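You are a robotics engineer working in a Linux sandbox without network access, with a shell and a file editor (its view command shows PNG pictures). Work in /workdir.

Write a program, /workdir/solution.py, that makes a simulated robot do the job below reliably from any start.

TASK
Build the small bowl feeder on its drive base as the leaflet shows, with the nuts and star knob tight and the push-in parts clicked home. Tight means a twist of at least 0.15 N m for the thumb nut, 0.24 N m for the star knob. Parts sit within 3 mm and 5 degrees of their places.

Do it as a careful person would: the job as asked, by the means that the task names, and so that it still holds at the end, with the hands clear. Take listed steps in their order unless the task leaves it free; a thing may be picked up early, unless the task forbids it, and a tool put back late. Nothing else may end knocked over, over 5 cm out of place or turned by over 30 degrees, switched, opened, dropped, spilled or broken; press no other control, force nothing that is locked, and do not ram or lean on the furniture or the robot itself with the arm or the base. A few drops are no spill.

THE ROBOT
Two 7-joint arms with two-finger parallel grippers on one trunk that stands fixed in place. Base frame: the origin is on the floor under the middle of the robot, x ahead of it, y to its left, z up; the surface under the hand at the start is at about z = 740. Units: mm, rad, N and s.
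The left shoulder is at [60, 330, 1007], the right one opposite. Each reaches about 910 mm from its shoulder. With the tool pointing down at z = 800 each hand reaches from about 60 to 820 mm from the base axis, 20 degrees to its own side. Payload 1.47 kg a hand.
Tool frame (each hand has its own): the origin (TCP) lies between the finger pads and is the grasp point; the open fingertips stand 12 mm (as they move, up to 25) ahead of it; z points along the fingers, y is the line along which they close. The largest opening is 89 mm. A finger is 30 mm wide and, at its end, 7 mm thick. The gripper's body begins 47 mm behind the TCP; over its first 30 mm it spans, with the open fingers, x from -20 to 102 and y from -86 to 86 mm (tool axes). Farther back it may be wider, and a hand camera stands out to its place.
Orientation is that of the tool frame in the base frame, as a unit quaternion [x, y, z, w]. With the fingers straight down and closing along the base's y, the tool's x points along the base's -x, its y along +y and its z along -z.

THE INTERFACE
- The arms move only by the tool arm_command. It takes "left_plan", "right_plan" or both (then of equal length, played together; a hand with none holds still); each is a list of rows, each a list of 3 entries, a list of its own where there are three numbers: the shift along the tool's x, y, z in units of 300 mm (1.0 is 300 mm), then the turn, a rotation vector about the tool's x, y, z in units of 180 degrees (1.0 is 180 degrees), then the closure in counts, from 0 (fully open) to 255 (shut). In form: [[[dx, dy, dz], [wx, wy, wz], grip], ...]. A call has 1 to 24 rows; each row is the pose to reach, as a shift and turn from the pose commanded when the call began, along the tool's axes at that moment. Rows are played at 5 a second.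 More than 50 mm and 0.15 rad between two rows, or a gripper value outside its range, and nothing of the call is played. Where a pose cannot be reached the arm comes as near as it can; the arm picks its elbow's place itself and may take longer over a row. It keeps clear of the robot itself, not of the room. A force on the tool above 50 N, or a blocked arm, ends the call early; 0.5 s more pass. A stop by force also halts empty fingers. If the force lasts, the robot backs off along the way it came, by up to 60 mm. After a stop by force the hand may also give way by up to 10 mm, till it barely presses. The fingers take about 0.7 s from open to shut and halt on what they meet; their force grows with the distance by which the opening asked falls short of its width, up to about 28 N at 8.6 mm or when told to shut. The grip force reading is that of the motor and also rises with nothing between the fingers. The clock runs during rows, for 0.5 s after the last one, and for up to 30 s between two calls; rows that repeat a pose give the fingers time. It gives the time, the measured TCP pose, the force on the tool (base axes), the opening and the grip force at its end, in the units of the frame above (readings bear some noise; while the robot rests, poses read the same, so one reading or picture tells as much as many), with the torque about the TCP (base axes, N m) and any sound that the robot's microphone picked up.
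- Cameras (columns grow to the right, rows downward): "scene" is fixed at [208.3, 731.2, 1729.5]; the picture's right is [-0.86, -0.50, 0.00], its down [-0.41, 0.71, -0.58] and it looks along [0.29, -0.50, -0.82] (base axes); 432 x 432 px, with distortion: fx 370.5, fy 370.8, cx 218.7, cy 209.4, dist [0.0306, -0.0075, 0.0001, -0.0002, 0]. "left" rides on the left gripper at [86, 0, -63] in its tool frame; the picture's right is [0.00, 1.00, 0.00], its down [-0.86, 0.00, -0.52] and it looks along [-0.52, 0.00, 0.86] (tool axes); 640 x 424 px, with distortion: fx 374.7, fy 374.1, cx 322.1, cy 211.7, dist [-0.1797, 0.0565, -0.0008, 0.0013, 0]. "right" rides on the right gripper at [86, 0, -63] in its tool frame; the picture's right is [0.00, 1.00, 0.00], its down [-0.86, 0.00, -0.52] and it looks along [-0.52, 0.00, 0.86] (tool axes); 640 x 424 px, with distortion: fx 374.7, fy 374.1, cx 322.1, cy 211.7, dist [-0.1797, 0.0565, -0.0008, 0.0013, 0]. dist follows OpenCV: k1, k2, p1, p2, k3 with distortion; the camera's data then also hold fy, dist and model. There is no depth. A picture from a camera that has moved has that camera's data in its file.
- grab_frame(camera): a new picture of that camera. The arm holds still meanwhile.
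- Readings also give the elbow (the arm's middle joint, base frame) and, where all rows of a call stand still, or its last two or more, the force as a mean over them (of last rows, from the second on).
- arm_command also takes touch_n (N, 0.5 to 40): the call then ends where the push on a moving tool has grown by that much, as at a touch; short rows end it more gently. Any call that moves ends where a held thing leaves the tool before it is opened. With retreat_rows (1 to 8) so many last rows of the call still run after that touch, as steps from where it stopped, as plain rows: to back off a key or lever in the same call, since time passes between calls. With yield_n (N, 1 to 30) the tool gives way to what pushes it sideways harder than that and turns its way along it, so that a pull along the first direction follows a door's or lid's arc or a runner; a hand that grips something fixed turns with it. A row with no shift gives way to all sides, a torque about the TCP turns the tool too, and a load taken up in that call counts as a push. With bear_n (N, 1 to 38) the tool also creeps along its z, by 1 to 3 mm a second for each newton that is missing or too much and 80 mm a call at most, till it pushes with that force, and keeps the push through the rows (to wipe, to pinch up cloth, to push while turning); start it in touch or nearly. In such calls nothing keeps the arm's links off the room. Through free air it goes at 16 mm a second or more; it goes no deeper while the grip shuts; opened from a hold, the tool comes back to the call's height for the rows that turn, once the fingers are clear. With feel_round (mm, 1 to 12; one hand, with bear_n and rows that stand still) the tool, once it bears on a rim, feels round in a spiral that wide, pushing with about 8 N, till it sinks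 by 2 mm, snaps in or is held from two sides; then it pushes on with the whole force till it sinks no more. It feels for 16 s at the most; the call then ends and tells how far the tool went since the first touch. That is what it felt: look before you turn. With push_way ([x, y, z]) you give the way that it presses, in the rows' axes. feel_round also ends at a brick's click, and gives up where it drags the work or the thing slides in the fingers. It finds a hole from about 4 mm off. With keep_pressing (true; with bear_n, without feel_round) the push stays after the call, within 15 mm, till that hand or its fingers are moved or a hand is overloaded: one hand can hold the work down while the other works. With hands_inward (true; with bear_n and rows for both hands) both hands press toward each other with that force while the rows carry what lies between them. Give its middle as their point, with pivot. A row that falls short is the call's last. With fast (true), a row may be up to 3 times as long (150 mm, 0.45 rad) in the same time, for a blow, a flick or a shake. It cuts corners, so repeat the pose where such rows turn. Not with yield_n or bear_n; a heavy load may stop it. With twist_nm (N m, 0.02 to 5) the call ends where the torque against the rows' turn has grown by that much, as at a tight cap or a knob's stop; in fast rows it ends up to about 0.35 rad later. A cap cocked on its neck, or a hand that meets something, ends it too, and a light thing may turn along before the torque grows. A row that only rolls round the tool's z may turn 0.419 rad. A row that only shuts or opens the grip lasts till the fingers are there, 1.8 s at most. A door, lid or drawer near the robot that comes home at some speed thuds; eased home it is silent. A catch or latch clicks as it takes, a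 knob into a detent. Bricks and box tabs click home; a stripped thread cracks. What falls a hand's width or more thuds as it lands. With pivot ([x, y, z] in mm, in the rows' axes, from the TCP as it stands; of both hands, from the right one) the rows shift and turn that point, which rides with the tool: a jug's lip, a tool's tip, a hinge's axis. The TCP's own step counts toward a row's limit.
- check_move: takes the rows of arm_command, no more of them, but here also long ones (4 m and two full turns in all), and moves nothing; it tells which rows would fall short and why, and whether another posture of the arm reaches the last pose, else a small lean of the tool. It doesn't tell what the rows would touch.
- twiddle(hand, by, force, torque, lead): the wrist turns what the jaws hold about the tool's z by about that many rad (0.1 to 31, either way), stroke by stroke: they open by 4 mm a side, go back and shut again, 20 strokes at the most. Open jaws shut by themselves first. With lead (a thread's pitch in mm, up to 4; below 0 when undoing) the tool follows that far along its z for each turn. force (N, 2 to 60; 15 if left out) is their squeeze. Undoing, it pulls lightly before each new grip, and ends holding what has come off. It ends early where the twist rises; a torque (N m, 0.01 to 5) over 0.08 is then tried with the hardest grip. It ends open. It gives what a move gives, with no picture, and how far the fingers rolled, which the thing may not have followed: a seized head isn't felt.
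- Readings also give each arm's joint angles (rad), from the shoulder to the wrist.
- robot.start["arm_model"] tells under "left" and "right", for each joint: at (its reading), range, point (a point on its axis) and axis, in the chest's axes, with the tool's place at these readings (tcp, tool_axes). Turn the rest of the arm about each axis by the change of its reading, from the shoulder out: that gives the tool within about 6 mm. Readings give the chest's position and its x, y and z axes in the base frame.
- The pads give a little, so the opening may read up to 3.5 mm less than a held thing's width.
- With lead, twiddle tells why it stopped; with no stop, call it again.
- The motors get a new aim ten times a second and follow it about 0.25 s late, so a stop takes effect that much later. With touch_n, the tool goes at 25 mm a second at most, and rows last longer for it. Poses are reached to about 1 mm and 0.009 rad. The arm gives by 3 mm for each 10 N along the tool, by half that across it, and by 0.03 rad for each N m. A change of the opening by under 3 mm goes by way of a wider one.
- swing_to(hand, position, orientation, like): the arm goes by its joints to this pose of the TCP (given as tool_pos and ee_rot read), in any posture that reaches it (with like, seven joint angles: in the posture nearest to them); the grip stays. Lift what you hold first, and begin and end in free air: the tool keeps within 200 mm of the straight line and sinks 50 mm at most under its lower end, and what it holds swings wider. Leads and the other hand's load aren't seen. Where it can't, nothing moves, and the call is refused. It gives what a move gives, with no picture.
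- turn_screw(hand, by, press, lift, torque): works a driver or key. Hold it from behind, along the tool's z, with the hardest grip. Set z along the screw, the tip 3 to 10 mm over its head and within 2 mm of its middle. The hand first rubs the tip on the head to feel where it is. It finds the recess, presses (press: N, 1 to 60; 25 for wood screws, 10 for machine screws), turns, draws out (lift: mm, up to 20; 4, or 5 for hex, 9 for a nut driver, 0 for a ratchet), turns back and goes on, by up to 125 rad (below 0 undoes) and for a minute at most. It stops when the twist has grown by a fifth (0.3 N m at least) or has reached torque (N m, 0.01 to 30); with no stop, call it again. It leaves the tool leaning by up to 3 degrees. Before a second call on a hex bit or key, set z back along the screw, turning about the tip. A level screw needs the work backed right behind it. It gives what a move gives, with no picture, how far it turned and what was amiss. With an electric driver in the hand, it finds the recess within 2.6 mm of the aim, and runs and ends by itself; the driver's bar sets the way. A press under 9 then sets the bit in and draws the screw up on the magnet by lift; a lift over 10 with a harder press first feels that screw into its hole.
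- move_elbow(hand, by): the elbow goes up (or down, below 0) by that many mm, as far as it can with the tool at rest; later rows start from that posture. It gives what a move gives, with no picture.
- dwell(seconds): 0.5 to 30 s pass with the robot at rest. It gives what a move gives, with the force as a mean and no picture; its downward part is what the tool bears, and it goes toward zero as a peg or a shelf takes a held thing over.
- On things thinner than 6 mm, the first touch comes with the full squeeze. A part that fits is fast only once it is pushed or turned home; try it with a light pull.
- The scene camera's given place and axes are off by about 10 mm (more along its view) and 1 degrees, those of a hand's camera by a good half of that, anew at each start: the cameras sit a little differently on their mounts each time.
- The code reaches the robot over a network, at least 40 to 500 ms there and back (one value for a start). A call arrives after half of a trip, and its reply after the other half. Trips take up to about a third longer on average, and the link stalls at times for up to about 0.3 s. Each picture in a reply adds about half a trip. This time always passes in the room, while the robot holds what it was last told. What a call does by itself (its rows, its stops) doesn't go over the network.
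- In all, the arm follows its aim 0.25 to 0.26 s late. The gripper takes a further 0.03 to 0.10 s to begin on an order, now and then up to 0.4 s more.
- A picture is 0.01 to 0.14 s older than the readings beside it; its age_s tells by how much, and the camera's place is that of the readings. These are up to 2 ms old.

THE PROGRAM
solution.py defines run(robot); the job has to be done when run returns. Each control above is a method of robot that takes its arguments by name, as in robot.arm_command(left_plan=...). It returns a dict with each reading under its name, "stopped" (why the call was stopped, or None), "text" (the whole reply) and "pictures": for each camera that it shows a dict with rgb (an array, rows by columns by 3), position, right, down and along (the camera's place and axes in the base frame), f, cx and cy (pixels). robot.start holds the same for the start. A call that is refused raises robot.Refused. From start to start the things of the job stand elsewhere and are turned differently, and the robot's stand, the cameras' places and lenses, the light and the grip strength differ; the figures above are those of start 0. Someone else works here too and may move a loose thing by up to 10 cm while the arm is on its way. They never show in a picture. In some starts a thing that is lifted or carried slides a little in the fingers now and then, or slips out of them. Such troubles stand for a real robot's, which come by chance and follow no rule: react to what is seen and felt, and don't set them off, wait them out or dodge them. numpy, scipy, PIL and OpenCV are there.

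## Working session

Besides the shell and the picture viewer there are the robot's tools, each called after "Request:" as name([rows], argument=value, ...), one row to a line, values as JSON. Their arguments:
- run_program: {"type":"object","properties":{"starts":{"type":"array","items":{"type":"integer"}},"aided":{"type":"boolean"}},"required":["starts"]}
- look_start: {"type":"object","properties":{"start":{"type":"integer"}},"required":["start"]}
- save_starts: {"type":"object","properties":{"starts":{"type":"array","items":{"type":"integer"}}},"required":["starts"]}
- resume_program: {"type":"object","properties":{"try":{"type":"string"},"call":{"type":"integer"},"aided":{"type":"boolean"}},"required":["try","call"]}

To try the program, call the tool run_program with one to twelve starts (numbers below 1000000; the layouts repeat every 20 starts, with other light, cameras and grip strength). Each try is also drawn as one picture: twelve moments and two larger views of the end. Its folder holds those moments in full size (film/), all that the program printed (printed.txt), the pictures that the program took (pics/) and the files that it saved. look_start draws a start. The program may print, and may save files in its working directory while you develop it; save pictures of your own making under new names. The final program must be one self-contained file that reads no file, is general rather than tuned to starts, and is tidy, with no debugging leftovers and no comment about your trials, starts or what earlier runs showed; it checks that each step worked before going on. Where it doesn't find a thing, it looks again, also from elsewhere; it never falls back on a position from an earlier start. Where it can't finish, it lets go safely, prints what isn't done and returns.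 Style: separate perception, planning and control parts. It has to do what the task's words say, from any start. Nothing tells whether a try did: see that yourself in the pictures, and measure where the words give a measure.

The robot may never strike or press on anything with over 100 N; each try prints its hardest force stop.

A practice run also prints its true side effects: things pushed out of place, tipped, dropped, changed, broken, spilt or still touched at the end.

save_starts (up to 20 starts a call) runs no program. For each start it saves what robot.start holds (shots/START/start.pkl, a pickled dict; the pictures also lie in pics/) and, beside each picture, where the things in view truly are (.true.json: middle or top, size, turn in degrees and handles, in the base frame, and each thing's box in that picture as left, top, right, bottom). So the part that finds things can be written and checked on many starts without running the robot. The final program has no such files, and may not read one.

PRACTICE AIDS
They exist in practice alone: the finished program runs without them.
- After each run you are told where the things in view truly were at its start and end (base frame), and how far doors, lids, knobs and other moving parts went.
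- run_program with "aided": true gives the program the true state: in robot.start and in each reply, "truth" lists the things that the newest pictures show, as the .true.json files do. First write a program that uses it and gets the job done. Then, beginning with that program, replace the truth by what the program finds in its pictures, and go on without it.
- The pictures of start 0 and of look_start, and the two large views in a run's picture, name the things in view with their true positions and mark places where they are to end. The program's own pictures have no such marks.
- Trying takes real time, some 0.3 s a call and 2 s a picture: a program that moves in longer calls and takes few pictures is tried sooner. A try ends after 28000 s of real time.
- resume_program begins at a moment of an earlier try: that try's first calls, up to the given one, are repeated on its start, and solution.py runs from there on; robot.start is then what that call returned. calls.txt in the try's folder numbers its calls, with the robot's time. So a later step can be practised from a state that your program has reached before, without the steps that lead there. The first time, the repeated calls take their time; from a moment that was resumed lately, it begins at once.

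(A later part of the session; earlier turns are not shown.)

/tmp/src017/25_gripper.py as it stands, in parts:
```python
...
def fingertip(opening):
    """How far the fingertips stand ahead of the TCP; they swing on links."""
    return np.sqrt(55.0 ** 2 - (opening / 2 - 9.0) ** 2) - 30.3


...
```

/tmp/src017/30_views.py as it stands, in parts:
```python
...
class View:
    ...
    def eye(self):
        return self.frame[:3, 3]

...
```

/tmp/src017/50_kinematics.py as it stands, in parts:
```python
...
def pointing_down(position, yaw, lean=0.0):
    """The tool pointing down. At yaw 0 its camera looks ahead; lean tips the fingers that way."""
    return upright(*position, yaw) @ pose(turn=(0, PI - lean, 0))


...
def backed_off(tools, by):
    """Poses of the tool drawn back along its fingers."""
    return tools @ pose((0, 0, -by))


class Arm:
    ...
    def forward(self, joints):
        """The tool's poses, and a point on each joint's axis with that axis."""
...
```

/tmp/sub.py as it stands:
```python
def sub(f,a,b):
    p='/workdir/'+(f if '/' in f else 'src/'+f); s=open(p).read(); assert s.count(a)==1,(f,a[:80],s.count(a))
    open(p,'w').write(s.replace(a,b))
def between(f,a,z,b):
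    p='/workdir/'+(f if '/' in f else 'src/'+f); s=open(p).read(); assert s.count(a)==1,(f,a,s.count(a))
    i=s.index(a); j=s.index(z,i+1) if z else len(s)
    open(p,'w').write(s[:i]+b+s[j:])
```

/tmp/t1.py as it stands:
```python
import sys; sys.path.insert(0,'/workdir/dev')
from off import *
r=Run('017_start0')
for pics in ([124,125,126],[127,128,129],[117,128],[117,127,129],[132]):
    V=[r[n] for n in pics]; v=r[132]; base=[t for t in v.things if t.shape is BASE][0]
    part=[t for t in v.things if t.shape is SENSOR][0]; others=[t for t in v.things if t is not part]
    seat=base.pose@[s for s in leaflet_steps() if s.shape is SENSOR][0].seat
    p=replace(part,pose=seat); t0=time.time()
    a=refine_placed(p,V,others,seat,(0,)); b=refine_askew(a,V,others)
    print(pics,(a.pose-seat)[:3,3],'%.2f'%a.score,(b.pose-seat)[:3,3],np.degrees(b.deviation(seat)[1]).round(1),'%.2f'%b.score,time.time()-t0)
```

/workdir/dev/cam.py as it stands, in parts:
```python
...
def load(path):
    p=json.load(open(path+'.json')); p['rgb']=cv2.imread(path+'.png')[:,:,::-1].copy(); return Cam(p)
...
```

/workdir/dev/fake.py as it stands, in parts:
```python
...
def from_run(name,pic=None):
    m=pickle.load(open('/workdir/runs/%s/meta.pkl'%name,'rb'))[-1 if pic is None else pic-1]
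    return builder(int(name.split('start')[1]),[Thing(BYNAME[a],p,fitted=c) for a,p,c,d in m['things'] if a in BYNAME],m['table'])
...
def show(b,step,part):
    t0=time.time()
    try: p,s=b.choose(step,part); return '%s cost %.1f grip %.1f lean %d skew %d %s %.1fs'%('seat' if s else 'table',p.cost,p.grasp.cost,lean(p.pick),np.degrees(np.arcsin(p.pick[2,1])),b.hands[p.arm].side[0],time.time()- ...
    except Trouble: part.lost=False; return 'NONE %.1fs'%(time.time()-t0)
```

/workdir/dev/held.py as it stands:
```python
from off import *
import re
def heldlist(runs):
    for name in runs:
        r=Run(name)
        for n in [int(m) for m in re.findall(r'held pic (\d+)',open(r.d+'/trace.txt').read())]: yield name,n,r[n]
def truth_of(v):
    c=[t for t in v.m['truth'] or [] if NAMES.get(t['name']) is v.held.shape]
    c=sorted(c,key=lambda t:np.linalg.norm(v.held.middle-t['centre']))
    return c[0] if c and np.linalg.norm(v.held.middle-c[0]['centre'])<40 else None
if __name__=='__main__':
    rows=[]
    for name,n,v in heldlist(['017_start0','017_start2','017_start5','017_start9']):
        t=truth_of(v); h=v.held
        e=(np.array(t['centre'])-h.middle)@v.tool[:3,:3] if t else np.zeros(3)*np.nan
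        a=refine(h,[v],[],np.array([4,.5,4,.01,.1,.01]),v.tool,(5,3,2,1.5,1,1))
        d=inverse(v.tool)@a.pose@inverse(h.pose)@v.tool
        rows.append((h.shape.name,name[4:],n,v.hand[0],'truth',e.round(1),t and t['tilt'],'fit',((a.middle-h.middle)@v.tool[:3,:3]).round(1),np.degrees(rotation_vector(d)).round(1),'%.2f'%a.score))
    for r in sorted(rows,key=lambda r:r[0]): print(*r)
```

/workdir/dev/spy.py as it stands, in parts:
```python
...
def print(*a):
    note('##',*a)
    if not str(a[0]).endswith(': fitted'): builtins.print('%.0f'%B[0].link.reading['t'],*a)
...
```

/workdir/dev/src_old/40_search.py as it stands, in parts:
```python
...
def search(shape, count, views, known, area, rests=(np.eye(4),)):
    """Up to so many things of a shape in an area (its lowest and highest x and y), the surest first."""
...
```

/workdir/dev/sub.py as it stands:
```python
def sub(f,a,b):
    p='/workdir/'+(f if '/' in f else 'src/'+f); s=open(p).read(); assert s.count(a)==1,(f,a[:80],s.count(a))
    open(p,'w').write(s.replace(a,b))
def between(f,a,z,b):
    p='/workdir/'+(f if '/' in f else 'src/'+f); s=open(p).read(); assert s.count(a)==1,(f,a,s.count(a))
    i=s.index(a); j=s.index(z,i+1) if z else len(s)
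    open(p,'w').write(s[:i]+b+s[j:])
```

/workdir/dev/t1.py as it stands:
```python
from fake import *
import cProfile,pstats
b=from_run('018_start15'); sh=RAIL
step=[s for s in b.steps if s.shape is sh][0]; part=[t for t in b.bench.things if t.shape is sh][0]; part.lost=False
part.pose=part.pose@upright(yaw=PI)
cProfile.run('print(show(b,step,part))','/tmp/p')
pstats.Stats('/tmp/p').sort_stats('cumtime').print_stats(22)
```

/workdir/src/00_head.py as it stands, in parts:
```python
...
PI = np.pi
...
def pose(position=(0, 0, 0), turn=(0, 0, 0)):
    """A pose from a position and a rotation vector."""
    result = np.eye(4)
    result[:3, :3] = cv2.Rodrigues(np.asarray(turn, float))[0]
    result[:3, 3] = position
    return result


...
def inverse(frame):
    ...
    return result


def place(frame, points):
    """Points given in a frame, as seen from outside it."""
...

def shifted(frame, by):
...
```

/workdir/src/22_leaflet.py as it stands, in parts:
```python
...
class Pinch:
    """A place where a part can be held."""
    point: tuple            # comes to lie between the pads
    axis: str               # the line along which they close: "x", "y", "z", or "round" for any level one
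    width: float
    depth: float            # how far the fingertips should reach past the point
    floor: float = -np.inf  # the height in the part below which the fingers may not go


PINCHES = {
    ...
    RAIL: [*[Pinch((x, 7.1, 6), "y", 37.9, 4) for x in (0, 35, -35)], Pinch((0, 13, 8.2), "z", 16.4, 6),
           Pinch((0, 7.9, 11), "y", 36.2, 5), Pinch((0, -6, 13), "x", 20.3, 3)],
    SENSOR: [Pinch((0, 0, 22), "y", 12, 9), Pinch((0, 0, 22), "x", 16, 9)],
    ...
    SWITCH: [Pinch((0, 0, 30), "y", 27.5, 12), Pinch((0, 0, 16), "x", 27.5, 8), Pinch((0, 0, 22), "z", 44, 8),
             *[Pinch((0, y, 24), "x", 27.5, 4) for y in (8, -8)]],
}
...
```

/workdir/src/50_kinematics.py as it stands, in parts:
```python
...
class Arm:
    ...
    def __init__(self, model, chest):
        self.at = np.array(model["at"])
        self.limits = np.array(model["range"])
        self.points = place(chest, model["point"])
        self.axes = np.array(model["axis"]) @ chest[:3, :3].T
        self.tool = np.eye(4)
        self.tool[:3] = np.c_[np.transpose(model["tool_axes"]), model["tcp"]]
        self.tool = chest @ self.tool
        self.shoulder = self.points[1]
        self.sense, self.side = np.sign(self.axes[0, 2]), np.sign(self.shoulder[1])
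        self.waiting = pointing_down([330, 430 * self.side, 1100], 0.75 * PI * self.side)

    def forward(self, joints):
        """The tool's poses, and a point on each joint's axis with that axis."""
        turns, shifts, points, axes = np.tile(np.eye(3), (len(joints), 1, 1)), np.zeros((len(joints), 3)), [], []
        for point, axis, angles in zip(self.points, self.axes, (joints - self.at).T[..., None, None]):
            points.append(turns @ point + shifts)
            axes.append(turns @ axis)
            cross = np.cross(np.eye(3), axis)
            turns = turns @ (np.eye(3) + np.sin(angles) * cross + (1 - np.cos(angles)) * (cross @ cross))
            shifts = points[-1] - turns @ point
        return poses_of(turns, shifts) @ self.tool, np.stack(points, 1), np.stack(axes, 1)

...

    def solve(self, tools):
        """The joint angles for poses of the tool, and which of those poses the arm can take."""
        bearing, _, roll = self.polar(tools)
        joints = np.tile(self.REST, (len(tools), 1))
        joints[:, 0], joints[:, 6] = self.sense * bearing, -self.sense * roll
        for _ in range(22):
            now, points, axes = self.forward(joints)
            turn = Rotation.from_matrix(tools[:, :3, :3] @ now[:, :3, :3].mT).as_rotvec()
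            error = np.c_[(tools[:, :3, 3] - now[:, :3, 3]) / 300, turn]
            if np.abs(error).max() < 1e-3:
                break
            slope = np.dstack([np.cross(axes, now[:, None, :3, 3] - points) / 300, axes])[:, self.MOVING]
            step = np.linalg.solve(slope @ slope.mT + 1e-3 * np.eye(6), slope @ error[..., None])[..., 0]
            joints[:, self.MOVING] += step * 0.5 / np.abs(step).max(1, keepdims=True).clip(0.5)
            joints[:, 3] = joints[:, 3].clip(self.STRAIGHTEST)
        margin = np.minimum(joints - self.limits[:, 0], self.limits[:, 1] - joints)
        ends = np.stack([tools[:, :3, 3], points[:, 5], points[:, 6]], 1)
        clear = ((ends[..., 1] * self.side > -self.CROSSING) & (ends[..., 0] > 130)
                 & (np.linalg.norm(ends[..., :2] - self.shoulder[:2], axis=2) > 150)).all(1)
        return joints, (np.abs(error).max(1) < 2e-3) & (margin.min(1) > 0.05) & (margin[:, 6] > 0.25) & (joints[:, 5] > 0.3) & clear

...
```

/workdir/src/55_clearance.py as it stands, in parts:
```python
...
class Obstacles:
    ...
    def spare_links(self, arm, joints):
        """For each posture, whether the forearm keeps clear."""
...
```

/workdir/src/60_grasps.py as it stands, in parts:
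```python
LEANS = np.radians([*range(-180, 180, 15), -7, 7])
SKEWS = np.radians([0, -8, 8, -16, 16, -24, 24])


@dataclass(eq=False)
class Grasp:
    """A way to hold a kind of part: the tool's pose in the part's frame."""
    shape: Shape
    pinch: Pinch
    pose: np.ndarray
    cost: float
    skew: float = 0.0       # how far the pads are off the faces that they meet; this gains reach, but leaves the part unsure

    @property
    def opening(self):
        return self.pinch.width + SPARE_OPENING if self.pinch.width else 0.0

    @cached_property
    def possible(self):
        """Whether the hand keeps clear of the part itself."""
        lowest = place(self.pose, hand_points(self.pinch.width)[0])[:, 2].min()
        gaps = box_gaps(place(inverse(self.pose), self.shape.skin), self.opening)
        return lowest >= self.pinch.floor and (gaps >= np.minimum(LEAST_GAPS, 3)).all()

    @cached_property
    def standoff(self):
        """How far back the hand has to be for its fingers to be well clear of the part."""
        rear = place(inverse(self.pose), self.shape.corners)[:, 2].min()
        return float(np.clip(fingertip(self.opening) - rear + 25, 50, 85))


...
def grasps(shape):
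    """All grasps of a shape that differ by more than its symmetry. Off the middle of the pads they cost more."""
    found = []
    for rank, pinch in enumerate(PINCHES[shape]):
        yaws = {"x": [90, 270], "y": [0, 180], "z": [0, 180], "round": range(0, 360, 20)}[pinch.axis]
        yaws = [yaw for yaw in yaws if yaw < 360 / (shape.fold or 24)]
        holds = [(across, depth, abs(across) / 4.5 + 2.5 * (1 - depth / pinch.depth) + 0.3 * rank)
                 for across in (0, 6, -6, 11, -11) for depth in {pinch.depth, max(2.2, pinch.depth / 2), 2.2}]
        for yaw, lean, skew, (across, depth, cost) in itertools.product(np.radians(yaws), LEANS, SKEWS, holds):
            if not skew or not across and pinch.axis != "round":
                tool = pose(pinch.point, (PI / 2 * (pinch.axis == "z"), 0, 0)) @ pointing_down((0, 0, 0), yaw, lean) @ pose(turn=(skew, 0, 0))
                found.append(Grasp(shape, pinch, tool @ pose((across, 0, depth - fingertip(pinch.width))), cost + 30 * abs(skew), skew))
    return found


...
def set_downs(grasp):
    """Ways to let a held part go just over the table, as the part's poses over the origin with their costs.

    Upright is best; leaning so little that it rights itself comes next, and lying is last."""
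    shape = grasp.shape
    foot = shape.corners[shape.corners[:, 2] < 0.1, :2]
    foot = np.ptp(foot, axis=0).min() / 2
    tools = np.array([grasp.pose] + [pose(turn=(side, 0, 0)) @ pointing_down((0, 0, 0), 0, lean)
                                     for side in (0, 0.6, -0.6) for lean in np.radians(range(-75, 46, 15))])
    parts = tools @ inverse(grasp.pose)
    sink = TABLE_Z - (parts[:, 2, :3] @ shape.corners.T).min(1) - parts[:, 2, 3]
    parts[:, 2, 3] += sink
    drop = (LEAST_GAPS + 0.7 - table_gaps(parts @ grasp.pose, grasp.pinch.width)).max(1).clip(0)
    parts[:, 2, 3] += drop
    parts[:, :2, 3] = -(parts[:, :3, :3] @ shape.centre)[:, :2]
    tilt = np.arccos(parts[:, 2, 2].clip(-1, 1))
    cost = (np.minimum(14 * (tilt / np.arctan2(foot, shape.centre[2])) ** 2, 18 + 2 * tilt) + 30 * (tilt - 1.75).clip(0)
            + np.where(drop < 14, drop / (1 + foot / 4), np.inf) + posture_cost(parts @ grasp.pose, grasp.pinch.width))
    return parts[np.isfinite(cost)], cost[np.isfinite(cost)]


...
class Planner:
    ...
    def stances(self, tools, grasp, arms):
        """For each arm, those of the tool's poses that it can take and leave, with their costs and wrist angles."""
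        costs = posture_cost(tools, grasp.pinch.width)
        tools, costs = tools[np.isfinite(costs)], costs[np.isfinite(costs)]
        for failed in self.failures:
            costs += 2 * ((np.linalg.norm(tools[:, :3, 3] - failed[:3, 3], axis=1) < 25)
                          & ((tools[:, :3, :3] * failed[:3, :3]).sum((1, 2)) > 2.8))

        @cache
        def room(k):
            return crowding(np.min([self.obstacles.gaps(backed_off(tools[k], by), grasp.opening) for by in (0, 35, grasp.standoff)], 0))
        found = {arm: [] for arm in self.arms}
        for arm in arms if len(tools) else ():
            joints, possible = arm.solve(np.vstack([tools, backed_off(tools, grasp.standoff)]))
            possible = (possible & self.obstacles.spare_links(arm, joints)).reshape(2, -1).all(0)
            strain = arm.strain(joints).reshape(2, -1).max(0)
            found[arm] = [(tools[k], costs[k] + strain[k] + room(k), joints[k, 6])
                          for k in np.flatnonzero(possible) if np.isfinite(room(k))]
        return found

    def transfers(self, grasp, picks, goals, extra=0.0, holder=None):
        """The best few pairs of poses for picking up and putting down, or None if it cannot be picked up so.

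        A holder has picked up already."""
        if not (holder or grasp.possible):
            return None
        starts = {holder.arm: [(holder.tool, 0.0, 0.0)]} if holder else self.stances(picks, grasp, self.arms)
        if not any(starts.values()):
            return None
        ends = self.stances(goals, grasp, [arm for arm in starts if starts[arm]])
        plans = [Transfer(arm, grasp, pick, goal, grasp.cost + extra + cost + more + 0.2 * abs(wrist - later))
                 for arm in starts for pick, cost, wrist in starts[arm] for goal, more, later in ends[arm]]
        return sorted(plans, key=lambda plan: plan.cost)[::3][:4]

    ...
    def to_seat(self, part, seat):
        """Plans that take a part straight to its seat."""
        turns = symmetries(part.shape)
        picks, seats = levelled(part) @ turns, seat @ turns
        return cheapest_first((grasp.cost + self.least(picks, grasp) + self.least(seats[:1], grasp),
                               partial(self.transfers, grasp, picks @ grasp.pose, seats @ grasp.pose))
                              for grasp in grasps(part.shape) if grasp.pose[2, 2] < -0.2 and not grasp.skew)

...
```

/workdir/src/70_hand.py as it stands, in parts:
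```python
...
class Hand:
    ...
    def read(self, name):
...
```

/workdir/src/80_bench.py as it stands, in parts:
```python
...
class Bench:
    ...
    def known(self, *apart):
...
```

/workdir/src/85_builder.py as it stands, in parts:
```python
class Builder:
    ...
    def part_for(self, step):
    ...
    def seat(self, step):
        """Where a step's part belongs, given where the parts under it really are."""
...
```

```bash
cd /workdir && python - <<'E'
exec(open('/workdir/dev/sub.py').read())
sub('50_kinematics.py','''        self.waiting = pointing_down([330, 430 * self.side, 1100], 0.75 * PI * self.side)
''','''        self.crosses = np.cross(np.eye(3), self.axes[:, None])
        self.wrist = place(inverse(self.tool), self.points[5])
        self.span = np.linalg.norm(self.forward(self.STRAIGHTEST * np.eye(7)[3:4])[1][0, 5] - self.shoulder)
        self.waiting = pointing_down([330, 430 * self.side, 1100], 0.75 * PI * self.side)
''')
sub('50_kinematics.py','''        for point, axis, angles in zip(self.points, self.axes, (joints - self.at).T[..., None, None]):''','''        for point, axis, cross, angles in zip(self.points, self.axes, self.crosses, (joints - self.at).T[..., None, None]):''')
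sub('50_kinematics.py','''            cross = np.cross(np.eye(3), axis)
''','')
sub('50_kinematics.py','''    def solve(self, tools):''','''    def within_span(self, tools):
        """Whether poses leave the wrist near enough to the shoulder; a quick test that rules out most."""
        x, y, z = np.einsum("ni,nij->jn", self.shoulder - tools[:, :3, 3], tools[:, :3, :3])
        return np.hypot(np.hypot(x, y) - np.hypot(*self.wrist[:2]), z - self.wrist[2]) < self.span + 2

    def solve(self, tools):''')
sub('60_grasps.py','''        for arm in arms if len(tools) else ():
            joints, possible = arm.solve(np.vstack([tools, backed_off(tools, grasp.standoff)]))
            possible = (possible & self.obstacles.spare_links(arm, joints)).reshape(2, -1).all(0)
            strain = arm.strain(joints).reshape(2, -1).max(0)
            found[arm] = [(tools[k], costs[k] + strain[k] + room(k), joints[k, 6])
                          for k in np.flatnonzero(possible) if np.isfinite(room(k))]
''','''        for arm in arms:
            near = np.flatnonzero(arm.within_span(tools))
            if len(near):
                joints, possible = arm.solve(np.vstack([tools[near], backed_off(tools[near], grasp.standoff)]))
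                possible = (possible & self.obstacles.spare_links(arm, joints)).reshape(2, -1).all(0)
                strains = arm.strain(joints).reshape(2, -1).max(0)
                found[arm] = [(tools[k], costs[k] + strain + room(k), wrist) for k, reached, strain, wrist
                              in zip(near, possible, strains, joints[:, 6]) if reached and np.isfinite(room(k))]
''')
sub('60_grasps.py','''        if not (holder or grasp.possible):
            return None
''','''        if not (holder or any(arm.within_span(picks).any() for arm in self.arms) and grasp.possible):
            return None
''')
sub('60_grasps.py','''    tools = np.array([grasp.pose] + [pose(turn=(side, 0, 0)) @ pointing_down((0, 0, 0), 0, lean)
                                     for side in (0, 0.6, -0.6) for lean in np.radians(range(-75, 46, 15))])
    parts = tools @ inverse(grasp.pose)
''','''    parts = np.concatenate([[grasp.pose], RELEASES]) @ inverse(grasp.pose)
''')
sub('60_grasps.py','''SKEWS = np.radians([0, -8, 8, -16, 16, -24, 24])
''','''SKEWS = np.radians([0, -8, 8, -16, 16, -24, 24])
RELEASES = np.array([pose(turn=(side, 0, 0)) @ pointing_down((0, 0, 0), 0, lean)
                     for side in (0, 0.6, -0.6) for lean in np.radians(range(-75, 46, 15))])
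''')
E
cd dev; OMP_NUM_THREADS=1 python t1.py | cut -c1-150 | head -24
OMP_NUM_THREADS=1 python - <<'E'
from fake import *
b=from_run('018_start13'); rng=np.random.default_rng(0)
for a in b.hands:
    T=np.array([pointing_down([rng.uniform(500,950),rng.uniform(-600,600),rng.uniform(750,1000)],rng.uniform(-PI,PI),rng.uniform(-1,1))@pose(turn=(rng.uniform(-.4,.4),0,0)) for _ in range(4000)])
    ok=a.solve(T)[1]; w=a.within_span(T); print(a.span,a.wrist,(ok&~w).sum(),(ok&w).sum(),(~ok&w).sum(),(~ok&~w).sum())
E
```

```text
table cost 9.7 grip 3.9 lean -15 skew 0 r 7.1s
Mon Dec 21 23:25:19 2026    /tmp/p

         1075440 function calls (1075431 primitive calls) in 7.140 seconds

   Ordered by: cumulative time
   List reduced from 302 to 22 due to restriction <22>

   ncalls  tottime  percall  cumtime  percall filename:lineno(function)
        1    0.000    0.000    7.145    7.145 {built-in method builtins.exec}
        1    0.000    0.000    7.145    7.145 <string>:1(<module>)
        1    0.000    0.000    7.145    7.145 /workdir/dev/fake.py:18(show)
        1    0.001    0.001    7.145    7.145 /workdir/src/85_builder.py:118(choose)
        2    0.000    0.000    4.314    2.157 /workdir/src/85_builder.py:106(workable)
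        4    0.003    0.001    3.972    0.993 /workdir/src/60_grasps.py:96(cheapest_first)
     1516    0.004    0.000    3.626    0.002 /workdir/src/60_grasps.py:139(transfers)
     1086    0.018    0.000    3.482    0.003 /workdir/src/60_grasps.py:185(plans)
       48    0.008    0.000    3.427    0.071 /workdir/src/60_grasps.py:117(stances)
      168    0.007    0.000    2.926    0.017 /workdir/src/60_grasps.py:125(room)
      506    0.822    0.002    2.857    0.006 /workdir/src/55_clearance.py:56(gaps)
        1    0.045    0.045    1.727    1.727 /workdir/src/60_grasps.py:180(to_table)
      547    0.578    0.001    1.393    0.003 /workdir/src/55_clearance.py:24(box_gaps)
    12914    0.378    0.000    1.387    0.000 /workdir/src/60_grasps.py:55(posture_cost)
    12200    0.061    0.000    1.315    0.000 /workdir/src/60_grasps.py:153(least)
644.9173066591851 [  58.7   48.3 -246.8] 0 994 269 2737
644.824440395291 [  56.75  -50.66 -246.8 ] 0 995 255 2750
```

```bash
cd /workdir && python - <<'E'
exec(open('/workdir/dev/sub.py').read())
sub('22_leaflet.py','''    floor: float = -np.inf  # the height in the part below which the fingers may not go
''','''    floor: float = -np.inf  # the height in the part below which the fingers may not go
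    firm: bool = True       # whether the hold is good enough for fitting the part, not just for fetching it
''')
sub('22_leaflet.py','''Pinch((0, 7.9, 11), "y", 36.2, 5), Pinch((0, -6, 13), "x", 20.3, 3)],''','''Pinch((0, 7.9, 11), "y", 36.2, 5, firm=False), Pinch((0, -6, 13), "x", 20.3, 3, firm=False)],''')
sub('22_leaflet.py','''Pinch((0, y, 24), "x", 27.5, 4) for''','''Pinch((0, y, 24), "x", 27.5, 4, firm=False) for''')
sub('60_grasps.py','''    skew: float = 0.0       # how far the pads are off the faces that they meet; this gains reach, but leaves the part unsure
''','''    firm: bool = True
''')
sub('60_grasps.py','''                found.append(Grasp(shape, pinch, tool @ pose((across, 0, depth - fingertip(pinch.width))), cost + 30 * abs(skew), skew))
''','''                found.append(Grasp(shape, pinch, tool @ pose((across, 0, depth - fingertip(pinch.width))),
                                   cost + 30 * abs(skew), pinch.firm and not skew))
''')
sub('60_grasps.py','''    """All grasps of a shape that differ by more than its symmetry. Off the middle of the pads they cost more."""''','''    """All grasps of a shape that differ by more than its symmetry.

    They cost more off the middle of the pads, and with the pads skew to the part's faces, which gains reach."""''')
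sub('60_grasps.py','if grasp.pose[2, 2] < -0.2 and not grasp.skew)','if grasp.firm and grasp.pose[2, 2] < -0.2)')
E
cd dev; cat > moved.py <<'E'
# offline: plans for parts displaced by up to 100 mm
from fake import *
from multiprocessing import Pool
from scipy.spatial import cKDTree
def f(name):
    meta=pickle.load(open('/workdir/runs/%s/meta.pkl'%name,'rb'))
    pic=[k for k,m in enumerate(meta) if len(m['things'])>18][0]+1
    b=from_run(name,pic); rng=np.random.default_rng(int(name.split('start')[1])+SEED); out=[name]
    for step in b.steps:
        part=b.part_for(step); home=part.pose.copy()
        if part.shape.height<150:
            tree=cKDTree(np.vstack([place(t.pose,t.shape.skin)[:,:2] for t in b.bench.known(part)]))
            for k in range(TRIES):
                for _ in range(50):
                    a=rng.uniform(0,2*PI); part.pose=shifted(home,rng.uniform(50,100)*np.array([np.cos(a),np.sin(a),0]))
                    pts=place(part.pose,part.shape.skin)[:,:2]
                    if tree.query(pts)[0].min()>20 and (pts>b.bench.table[0]+10).all() and (pts<b.bench.table[1]-10).all(): break
                else: continue
                b.staged=None; r=show(b,step,part); d=min(np.hypot(*(part.middle-a.shoulder)[:2]) for a in b.hands)
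                if not r.startswith('seat') or float(r.split()[2])>7 or float(r.split()[-1][:-1])>15: out.append('%-14s %s d %d gap %d: %s'%(part.shape.name,part.pose[:2,3].round(),d,tree.query(pts)[0].min(),r))
        part.pose=b.seat(step); part.fitted=True
    print('\n  '.join(out),flush=True)
TRIES=int(sys.argv[1]); SEED=int(sys.argv[2])
if __name__=='__main__':
    cv2.setNumThreads(1)
    names=[os.path.basename(d) for d in sorted(glob.glob('/workdir/runs/01[789]_*'))]
    with Pool(2) as p: p.map(f,sys.argv[3:] or names,1)
E
time OMP_NUM_THREADS=1 timeout 570 python moved.py 1 0 > /tmp/moved.txt 2>&1; cat /tmp/moved.txt
```

```text
017_start2
017_start0
017_start9
018_start1
018_start10
017_start5
  thumb nut      [ 515. -259.] d 460 gap 21: seat cost 5.9 grip 2.4 lean 7 skew 0 r 45.9s
018_start11
018_start12
018_start14
018_start13
018_start3
018_start15
  feed rail      [884. -95.] d 849 gap 110: NONE 3.0s
018_start4
018_start7
018_start6
  relay          [870. -57.] d 854 gap 44: NONE 4.7s
  level switch   [ 759. -105.] d 723 gap 38: table cost 4.1 grip 0.0 lean -15 skew 0 r 12.1s
018_start8
  spring pack    [818. -69.] d 802 gap 69: table cost 7.6 grip 0.3 lean -30 skew 0 r 22.5s
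real	3m14.626s
user	5m50.446s
sys	0m1.523s
```

```bash
cd /workdir && grep -n "rail sensor" runs/018_start12/trace.txt | head -3; awk '/feed rail: fitted/{f=1} f' runs/018_start12/trace.txt | grep -v identify | cut -c1-150 | head -90; cat dev/held2.py
```

```text
351: 628  1886 pick rail sensor [ 247.6 -457.2    0. ] tilt 0 yaw -16 right cost 0.2 grip 0.0 lean 0 -> 0 to [ 387.6 -164.8  185.3] tilt 0 yaw -90
352: 630  1892   confirm rail sensor pic 110 [ 0.2  0.1 -0. ] 0.63
362: 650  1923     seated rail sensor pic 112 [-0.5 -0.1 -0. ] 0.43 235
 628  1886 ## feed rail: fitted
 628  1886 pick rail sensor [ 247.6 -457.2    0. ] tilt 0 yaw -16 right cost 0.2 grip 0.0 lean 0 -> 0 to [ 387.6 -164.8  185.3] tilt 0 yaw -90
 630  1892   confirm rail sensor pic 110 [ 0.2  0.1 -0. ] 0.63
 636  1900   gripped 12.0
 638  1905   held pic 111 [-2.7  0.1  4.5] [ 0.2  2.4 -0.5] 0.46 418
 638  1905     seated feed rail pic 111 [-0.2  0.2 -0. ] 0.58 1529
 639  1907     feel 3 [ 0.  -0.4 12.2] F [-0.2, -0.4, -0.6] w 12.0 
 643  1912     feel 3 [-0.1  0.6  3.7] F [0.8, 0.5, 0.3] w 12.0 
 644  1914     feel 8 [0.1 1.  3.6] F [0.0, -0.2, 0.4] w 12.0 
 645  1916     feel 12 [0.  0.2 3.5] F [-0.7, 1.2, 1.3] w 12.0 
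 646  1918     feel 16 [0.5 0.3 3.7] F [0.3, -0.8, 1.5] w 12.0 
 647  1920     feel 20 [0.  0.3 3.6] F [-0.6, 0.5, 1.7] w 12.0 
 650  1923     seated rail sensor pic 112 [-0.5 -0.1 -0. ] 0.43 235
 650  1923     placed pic 112 1 [-0.5 -0.1  5.6] (3.7) 0.43
 654  1934     seated rail sensor pic 114 [-0.9 -0.5 -0. ] 0.34 574
 654  1934     placed pic 114 3 [-0.9 -0.5 -0. ] (3.7) 0.34
 654  1934     askew [ 1.1 -0.  -2.1] 5.9 deg 0.36
 654  1934     seated feed rail pic 114 [ 0.1 -0.  -0. ] 0.57 6127
 654  1934   inspect [ 0.5 -0.5 -0. ] angle 4.0  (np.True_, np.True_) 
 656  1944     feel 3 [ 1.  -0.5 -1.6] F [0.2, 0.5, -0.6] w 0.1 
 657  1946     feel 12 [ 0.3  0.2 -5.8] F [0.1, 1.3, 2.8] w 0.1 
 658  1947     feel 20 [ 1.7  1.8 -7.1] F [-4.0, 3.6, 14.8] w 0.1 
 660  1950     feel 30 [ 1.8  5.9 -9. ] F [-5.2, 6.5, 20.6] w 0.1 
 665  1955     seated rail sensor pic 115 [ 0.3  0.4 -0. ] 0.13 214
 665  1955     placed pic 115 1 [ 0.3  0.4 -0. ] (-0.0) 0.13
 669  1964     seated rail sensor pic 117 [ 0.8  0.4 -0. ] 0.17 627
 669  1964     placed pic 117 3 [0.8 0.4 2.3] (-0.0) 0.17
 669  1964     askew [0.3 3.5 1.9] 5.2 deg 0.27
 669  1964     seated feed rail pic 117 [ 0.1 -0.  -0. ] 0.60 6385
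 669  1964   inspect [-2.7  2.1  4.2] angle 6.4 lost (np.True_, np.False_) 
 669  1964   relocate rail sensor pic 118 [ 389.3 -162.   189.5] tilt 5 yaw -86
 676  1984   check bowl 0.41/4425 plate 0.37/137 coil 0.35/441 rail 0.50/5253 cone 0.72/1082 pack 0.28/70 pack 0.55/290 pack 0.23/547 nut 0.00/0 knob 
 683  2016   relocated rail sensor [ 389.3 -197.6  198.5] tilt 88 yaw -77 pic 123 
 683  2016 pick rail sensor [ 389.3 -197.6  198.5] tilt 88 yaw -77 right cost 16.5 grip 4.3 lean 28 -> -60 to [ 408.  -392.     3.6] tilt 0 yaw -90
 685  2035   confirm rail sensor pic 124 [-0.3  0.  -0. ] 0.59
 691  2043   gripped 11.9
 693  2048   held pic 125 [ 0. -0.  0.] [-0.  0.  0.] 0.45 357
 697  2054   set down [ 407.9 -392.4   -0. ] tilt 0 yaw -89 0.68 
 697  2054 pick rail sensor [ 407.9 -392.4   -0. ] tilt 0 yaw -89 right cost 0.2 grip 0.0 lean 0 -> 0 to [ 387.6 -164.7  185.3] tilt 0 yaw -90
 701  2062   confirm rail sensor pic 127 [-0.2  0.9  0. ] 0.66
 706  2069   gripped 11.9
 708  2075   held pic 128 [-3.7  0.2  2.2] [ 0.1  2.3 -0.5] 0.48 429
 708  2075     seated feed rail pic 128 [-0.2  0.1  0. ] 0.58 1448
 709  2077     feel 3 [ 0.6  1.  12.5] F [-0.6, -0.2, -0.1] w 11.9 
 713  2082     feel 3 [ 0.4 -0.   4. ] F [-0.1, 0.3, 0.5] w 11.9 
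 714  2084     feel 8 [0.2 0.2 4. ] F [-0.6, -0.7, 1.0] w 11.9 
 715  2086     feel 12 [0.6 0.2 4. ] F [-0.2, -0.1, 1.0] w 11.9 
 716  2088     feel 16 [ 0.6 -0.5  4. ] F [-0.2, 0.4, 1.0] w 11.9 
 717  2091     feel 20 [ 0.7 -0.5  3.7] F [-0.6, -0.4, 1.9] w 11.9 
 720  2093     seated rail sensor pic 129 [ 0.9  0.1 -0. ] 0.54 233
 720  2093     placed pic 129 1 [0.9 0.1 2.4] (3.7) 0.54
 726  2106     seated rail sensor pic 131 [ 1.2  0.3 -0. ] 0.38 627
 726  2106     placed pic 131 3 [1.2 0.3 2.6] (3.7) 0.38
 726  2106     askew [-0.4  2.1  3.3] 1.3 deg 0.58
 726  2106     seated feed rail pic 131 [ 0.1  0.1 -0. ] 0.62 5896
 726  2106   inspect [-2.3  1.1  5.9] angle 1.0  (np.True_, np.False_) 
 728  2117     feel 3 [-0.2  0.8  6.5] F [0.0, 0.1, 0.5] w 0.1 
 729  2119     feel 12 [0.1 0.8 6.5] F [-0.5, -0.6, 0.4] w 0.1 
 730  2121     feel 20 [0.1 0.4 6.5] F [-0.6, -0.1, 0.3] w 0.1 
 731  2124     feel 30 [1.5 1.2 5.9] F [-6.3, -3.6, 29.6] w 0.1 
 733  2126    call arm_command thud  
 734  2128    call arm_command thud  
 736  2129     seated rail sensor pic 132 [ 0.1  0.6 -0. ] 0.16 202
 736  2129     placed pic 132 1 [0.1 0.6 2.5] (5.9) 0.16
 740  2138     seated rail sensor pic 134 [-1.  -0.9 -0. ] 0.17 557
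 740  2138     placed pic 134 3 [-1.  -0.9 -0. ] (5.9) 0.17
 740  2138     askew [-0.7  3.3  2.2] 5.5 deg 0.22
 740  2138     seated feed rail pic 134 [ 0.1 -0.2 -0. ] 0.64 6306
 740  2138   inspect [ 0.7 -0.5 -0. ] angle 0.4 lost (np.True_, np.True_) 
 740  2138   relocate rail sensor pic 135 [ 386.6 -165.5  185.3] tilt 0 yaw -90
 747  2158   check bowl 0.41/4256 plate 0.37/148 coil 0.32/449 rail 0.54/5328 cone 0.71/1078 pack 0.25/71 pack 0.55/287 pack 0.19/536 nut 0.00/0 knob 
 751  2180   check bowl 0.48/7579 plate 0.00/0 coil 0.35/243 rail 0.54/5328 cone 0.73/1492 pack 0.38/177 pack 0.59/379 pack 0.20/277 nut 0.00/0 knob 0
 775  2246   check bowl 0.49/8709 plate 0.00/0 coil 0.00/0 rail 0.54/5328 cone 0.74/1741 pack 0.38/177 pack 0.71/91 pack 0.20/277 nut 0.00/0 knob 0.63
 807  2346   check bowl 0.48/8709 plate 0.00/0 coil 0.00/0 rail 0.54/5328 cone 0.74/1741 pack 0.38/177 pack 0.68/145 pack 0.20/277 nut 0.00/0 knob 0.6
 819  2398   check bowl 0.41/11706 plate 0.00/0 coil 0.00/0 rail 0.55/6583 cone 0.75/2180 pack 0.29/234 pack 0.00/0 pack 0.27/194 nut 0.00/0 knob 0.61
 819  2398   relocated rail sensor [ 386.6 -165.5  185.3] tilt 0 yaw -90 pic 161 LOST
 819  2398 ## Stopping: the rail sensor is nowhere to be seen.
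 820  2432 ## Not fitted: rail sensor, square post, level switch.
 820  2432 settle [[0.4695, 0.694, 0.9212, 1.1747], [0.0036, 0.0049, 0.008, 0.0101], [3.0, 3.0, 3.0, 3.0]]
from held import *
rows=[]
for name,n,v in heldlist(sys.argv[1].split(',')):
    t=truth_of(v); h=v.held
    e=(np.array(t['centre'])-h.middle)@v.tool[:3,:3] if t else np.zeros(3)*np.nan
    known=[k for k in v.things if not k.lost and not (k.shape is h.shape and not k.fitted and k is min([q for q in v.things if q.shape is h.shape and not q.fitted],key=lambda q:distance(q.pose,h.pose)))]
    t0=time.time(); a=refine_held(v.load,v,Sketch(v,v.m['table'],known),h.shape is BOWL)
    d=a.pose@inverse(v.load.pose)
    rows.append((h.shape.name[-8:],name[4:],n,'true',e.round(0),t and t['tilt'],'fit',(a.middle-v.load.middle).round(1),np.degrees(rotation_vector(d)).round(0),'%.2f'%a.score))
for r in sorted(rows,key=lambda r:r[0]):
    if r[0] in('der bowl',) or np.abs(r[7]).max()>0.1 or float(r[9])<0.25: print(*r)
print(len(rows),time.time()-t0)
for k in sorted({r[0] for r in rows}): print(k,np.percentile([float(r[9]) for r in rows if r[0]==k],[0,50,100]))
```

```bash
cd /workdir && for d in runs/018_*; do grep -H "inspect" $d/trace.txt | grep -v "True_, np.True_) latched" | wc -l; done | tr '\n' ' '; echo; python - <<'E'
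import glob,re
for d in sorted(glob.glob('runs/018_*')):
    L=open(d+'/trace.txt').read().split('\n'); cur=None; feels=[]; out=[]
    for l in L:
        m=re.search(r' pick (\w+ ?\w*) \[',l)
        if m: cur=m.group(1); feels=[]
        m=re.search(r'feel ([\d.]+) \[(.*?)\] F.* w ([\d.]+) ?(latched)?',l)
        if m: feels.append('%s:%s%s'%(m.group(1),m.group(2).split()[-1],'L' if m.group(4) else ''))
        if ' inspect ' in l and cur:
            hops=sum(f.startswith('3:') for f in feels)
            click=cur.strip() in('speed knob','fuse','relay','rail pillar','rail sensor')
            if feels and (hops>2 or (click and not feels[-1].endswith('L')) or 'True_, np.True_' not in l and cur not in('thumb nut','star knob')): out.append('  %s %s | %s'%(cur,' '.join(feels),l[l.index('inspect')+8:].replace('np.','')))
            feels=[]
    print(d); print('\n'.join(o[:230] for o in out))
E
```

```text
18 18 22 20 0 17 15 19 18 19 18 18 
runs/018_start1

runs/018_start10
  spring pack 3:17.7 3:12.8 5:12.7 5:12.8 3:12.8 5:12.8 5:12.9 3:12.9 5:12.8 5:12.6 3:11.6 5:-0. 8:-0.1 | [0.5 0.3 0. ] angle 0.3  (True_, True_) 
runs/018_start11
  speed knob 3:12.3 3:11.3 8:11.3 12:11.5 3:11.6 8:11.6 12:11.4 3:10.9 8:0.5L | [ 0.  -0.3  0.9] angle 0.5  (True_, True_) latched
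  relay 3:11.4 3:5.8 8:5.3 8:5. 12:4. 16:3.6 20:2.9 | [-0.3  0.1  3.5] angle 0.3  (True_, False_) 
  rail sensor 3:11.5 3:5.7 8:5.6 12:5.5 16:5.5 20:5.5 | [-0.5 -0.5  4. ] angle 16.7  (False_, False_) 
  rail sensor 3:9.9 3:6.2 8:6.2 12:6.2 3:6.2 8:6.2 12:6.2 3:1.5 8:-0.1 12:-0.2 16:-0.3 20:-0.4 | [-0.4  0.1  0. ] angle 3.7  (True_, False_) 
  rail sensor 3:0.7 12:0.4 20:0.2 30:0. | [-0.5 -0.   0. ] angle 0.8  (True_, True_) 
  square post 3:34.4 3:30.1 5:30.1 5:30.1 3:30.2 5:30.2 5:30.1 3:30.1 5:30.1 5:30. 3:30.3 5:30.3 5:30.3 3:30.3 5:30.3 5:30.3 3:30.1 5:30.1 5:30.1 3:30.3 5:30.3 5:30.3 3:30. 5:30. 5:30. 3:30.2 5:30.2 5:30.2 3:30.2 5:30.2 5:30.1 3:3
runs/018_start12
  rail sensor 3:12.2 3:3.7 8:3.6 12:3.5 16:3.7 20:3.6 | [ 0.5 -0.5 -0. ] angle 4.0  (True_, True_) 
  rail sensor 3:-1.6 12:-5.8 20:-7.1 30:-9. | [-2.7  2.1  4.2] angle 6.4 lost (True_, False_) 
  rail sensor 3:12.5 3:4. 8:4. 12:4. 16:4. 20:3.7 | [-2.3  1.1  5.9] angle 1.0  (True_, False_) 
  rail sensor 3:6.5 12:6.5 20:6.5 30:5.9 | [ 0.7 -0.5 -0. ] angle 0.4 lost (True_, True_) 
runs/018_start13

runs/018_start14

runs/018_start15

runs/018_start3
  speed knob 3:15.6 3:11.4 8:11.4 12:11.1 3:12.8 3:12.2 3:12.2 3:0.7L | [0.1 0.  0.7] angle 0.4  (True_, True_) latched
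  relay 3:10.4 3:6. 8:5.5 8:5.5 12:3.9 16:3.5 20:3. | [-0.1 -0.   3.5] angle 0.1  (True_, False_) 
  spring pack 3:16.8 3:12.4 5:12.6 5:12. 3:12.1 5:-0.1 8:-0.1 | [0.2 0.2 0. ] angle 1.1  (True_, True_) 
runs/018_start4

runs/018_start6
  fuse 3:14.3 3:11.3 8:11. 12:1.3L | [0.1 0.2 2. ] angle 0.0  (True_, False_) latched
  square post 3:34.9 3:31.7 3:30. 5:-0.5 8:-0.6 | [0.2 0.1 0. ] angle 0.6  (True_, True_) 
runs/018_start7
  thumb nut 3:15.1 3:11.9 5:11.7 5:11.7 3:11.4 5:11.3 5:6.1 | [-0.6  0.3  5.3] angle 0.0  (True_, False_) 
runs/018_start8
```

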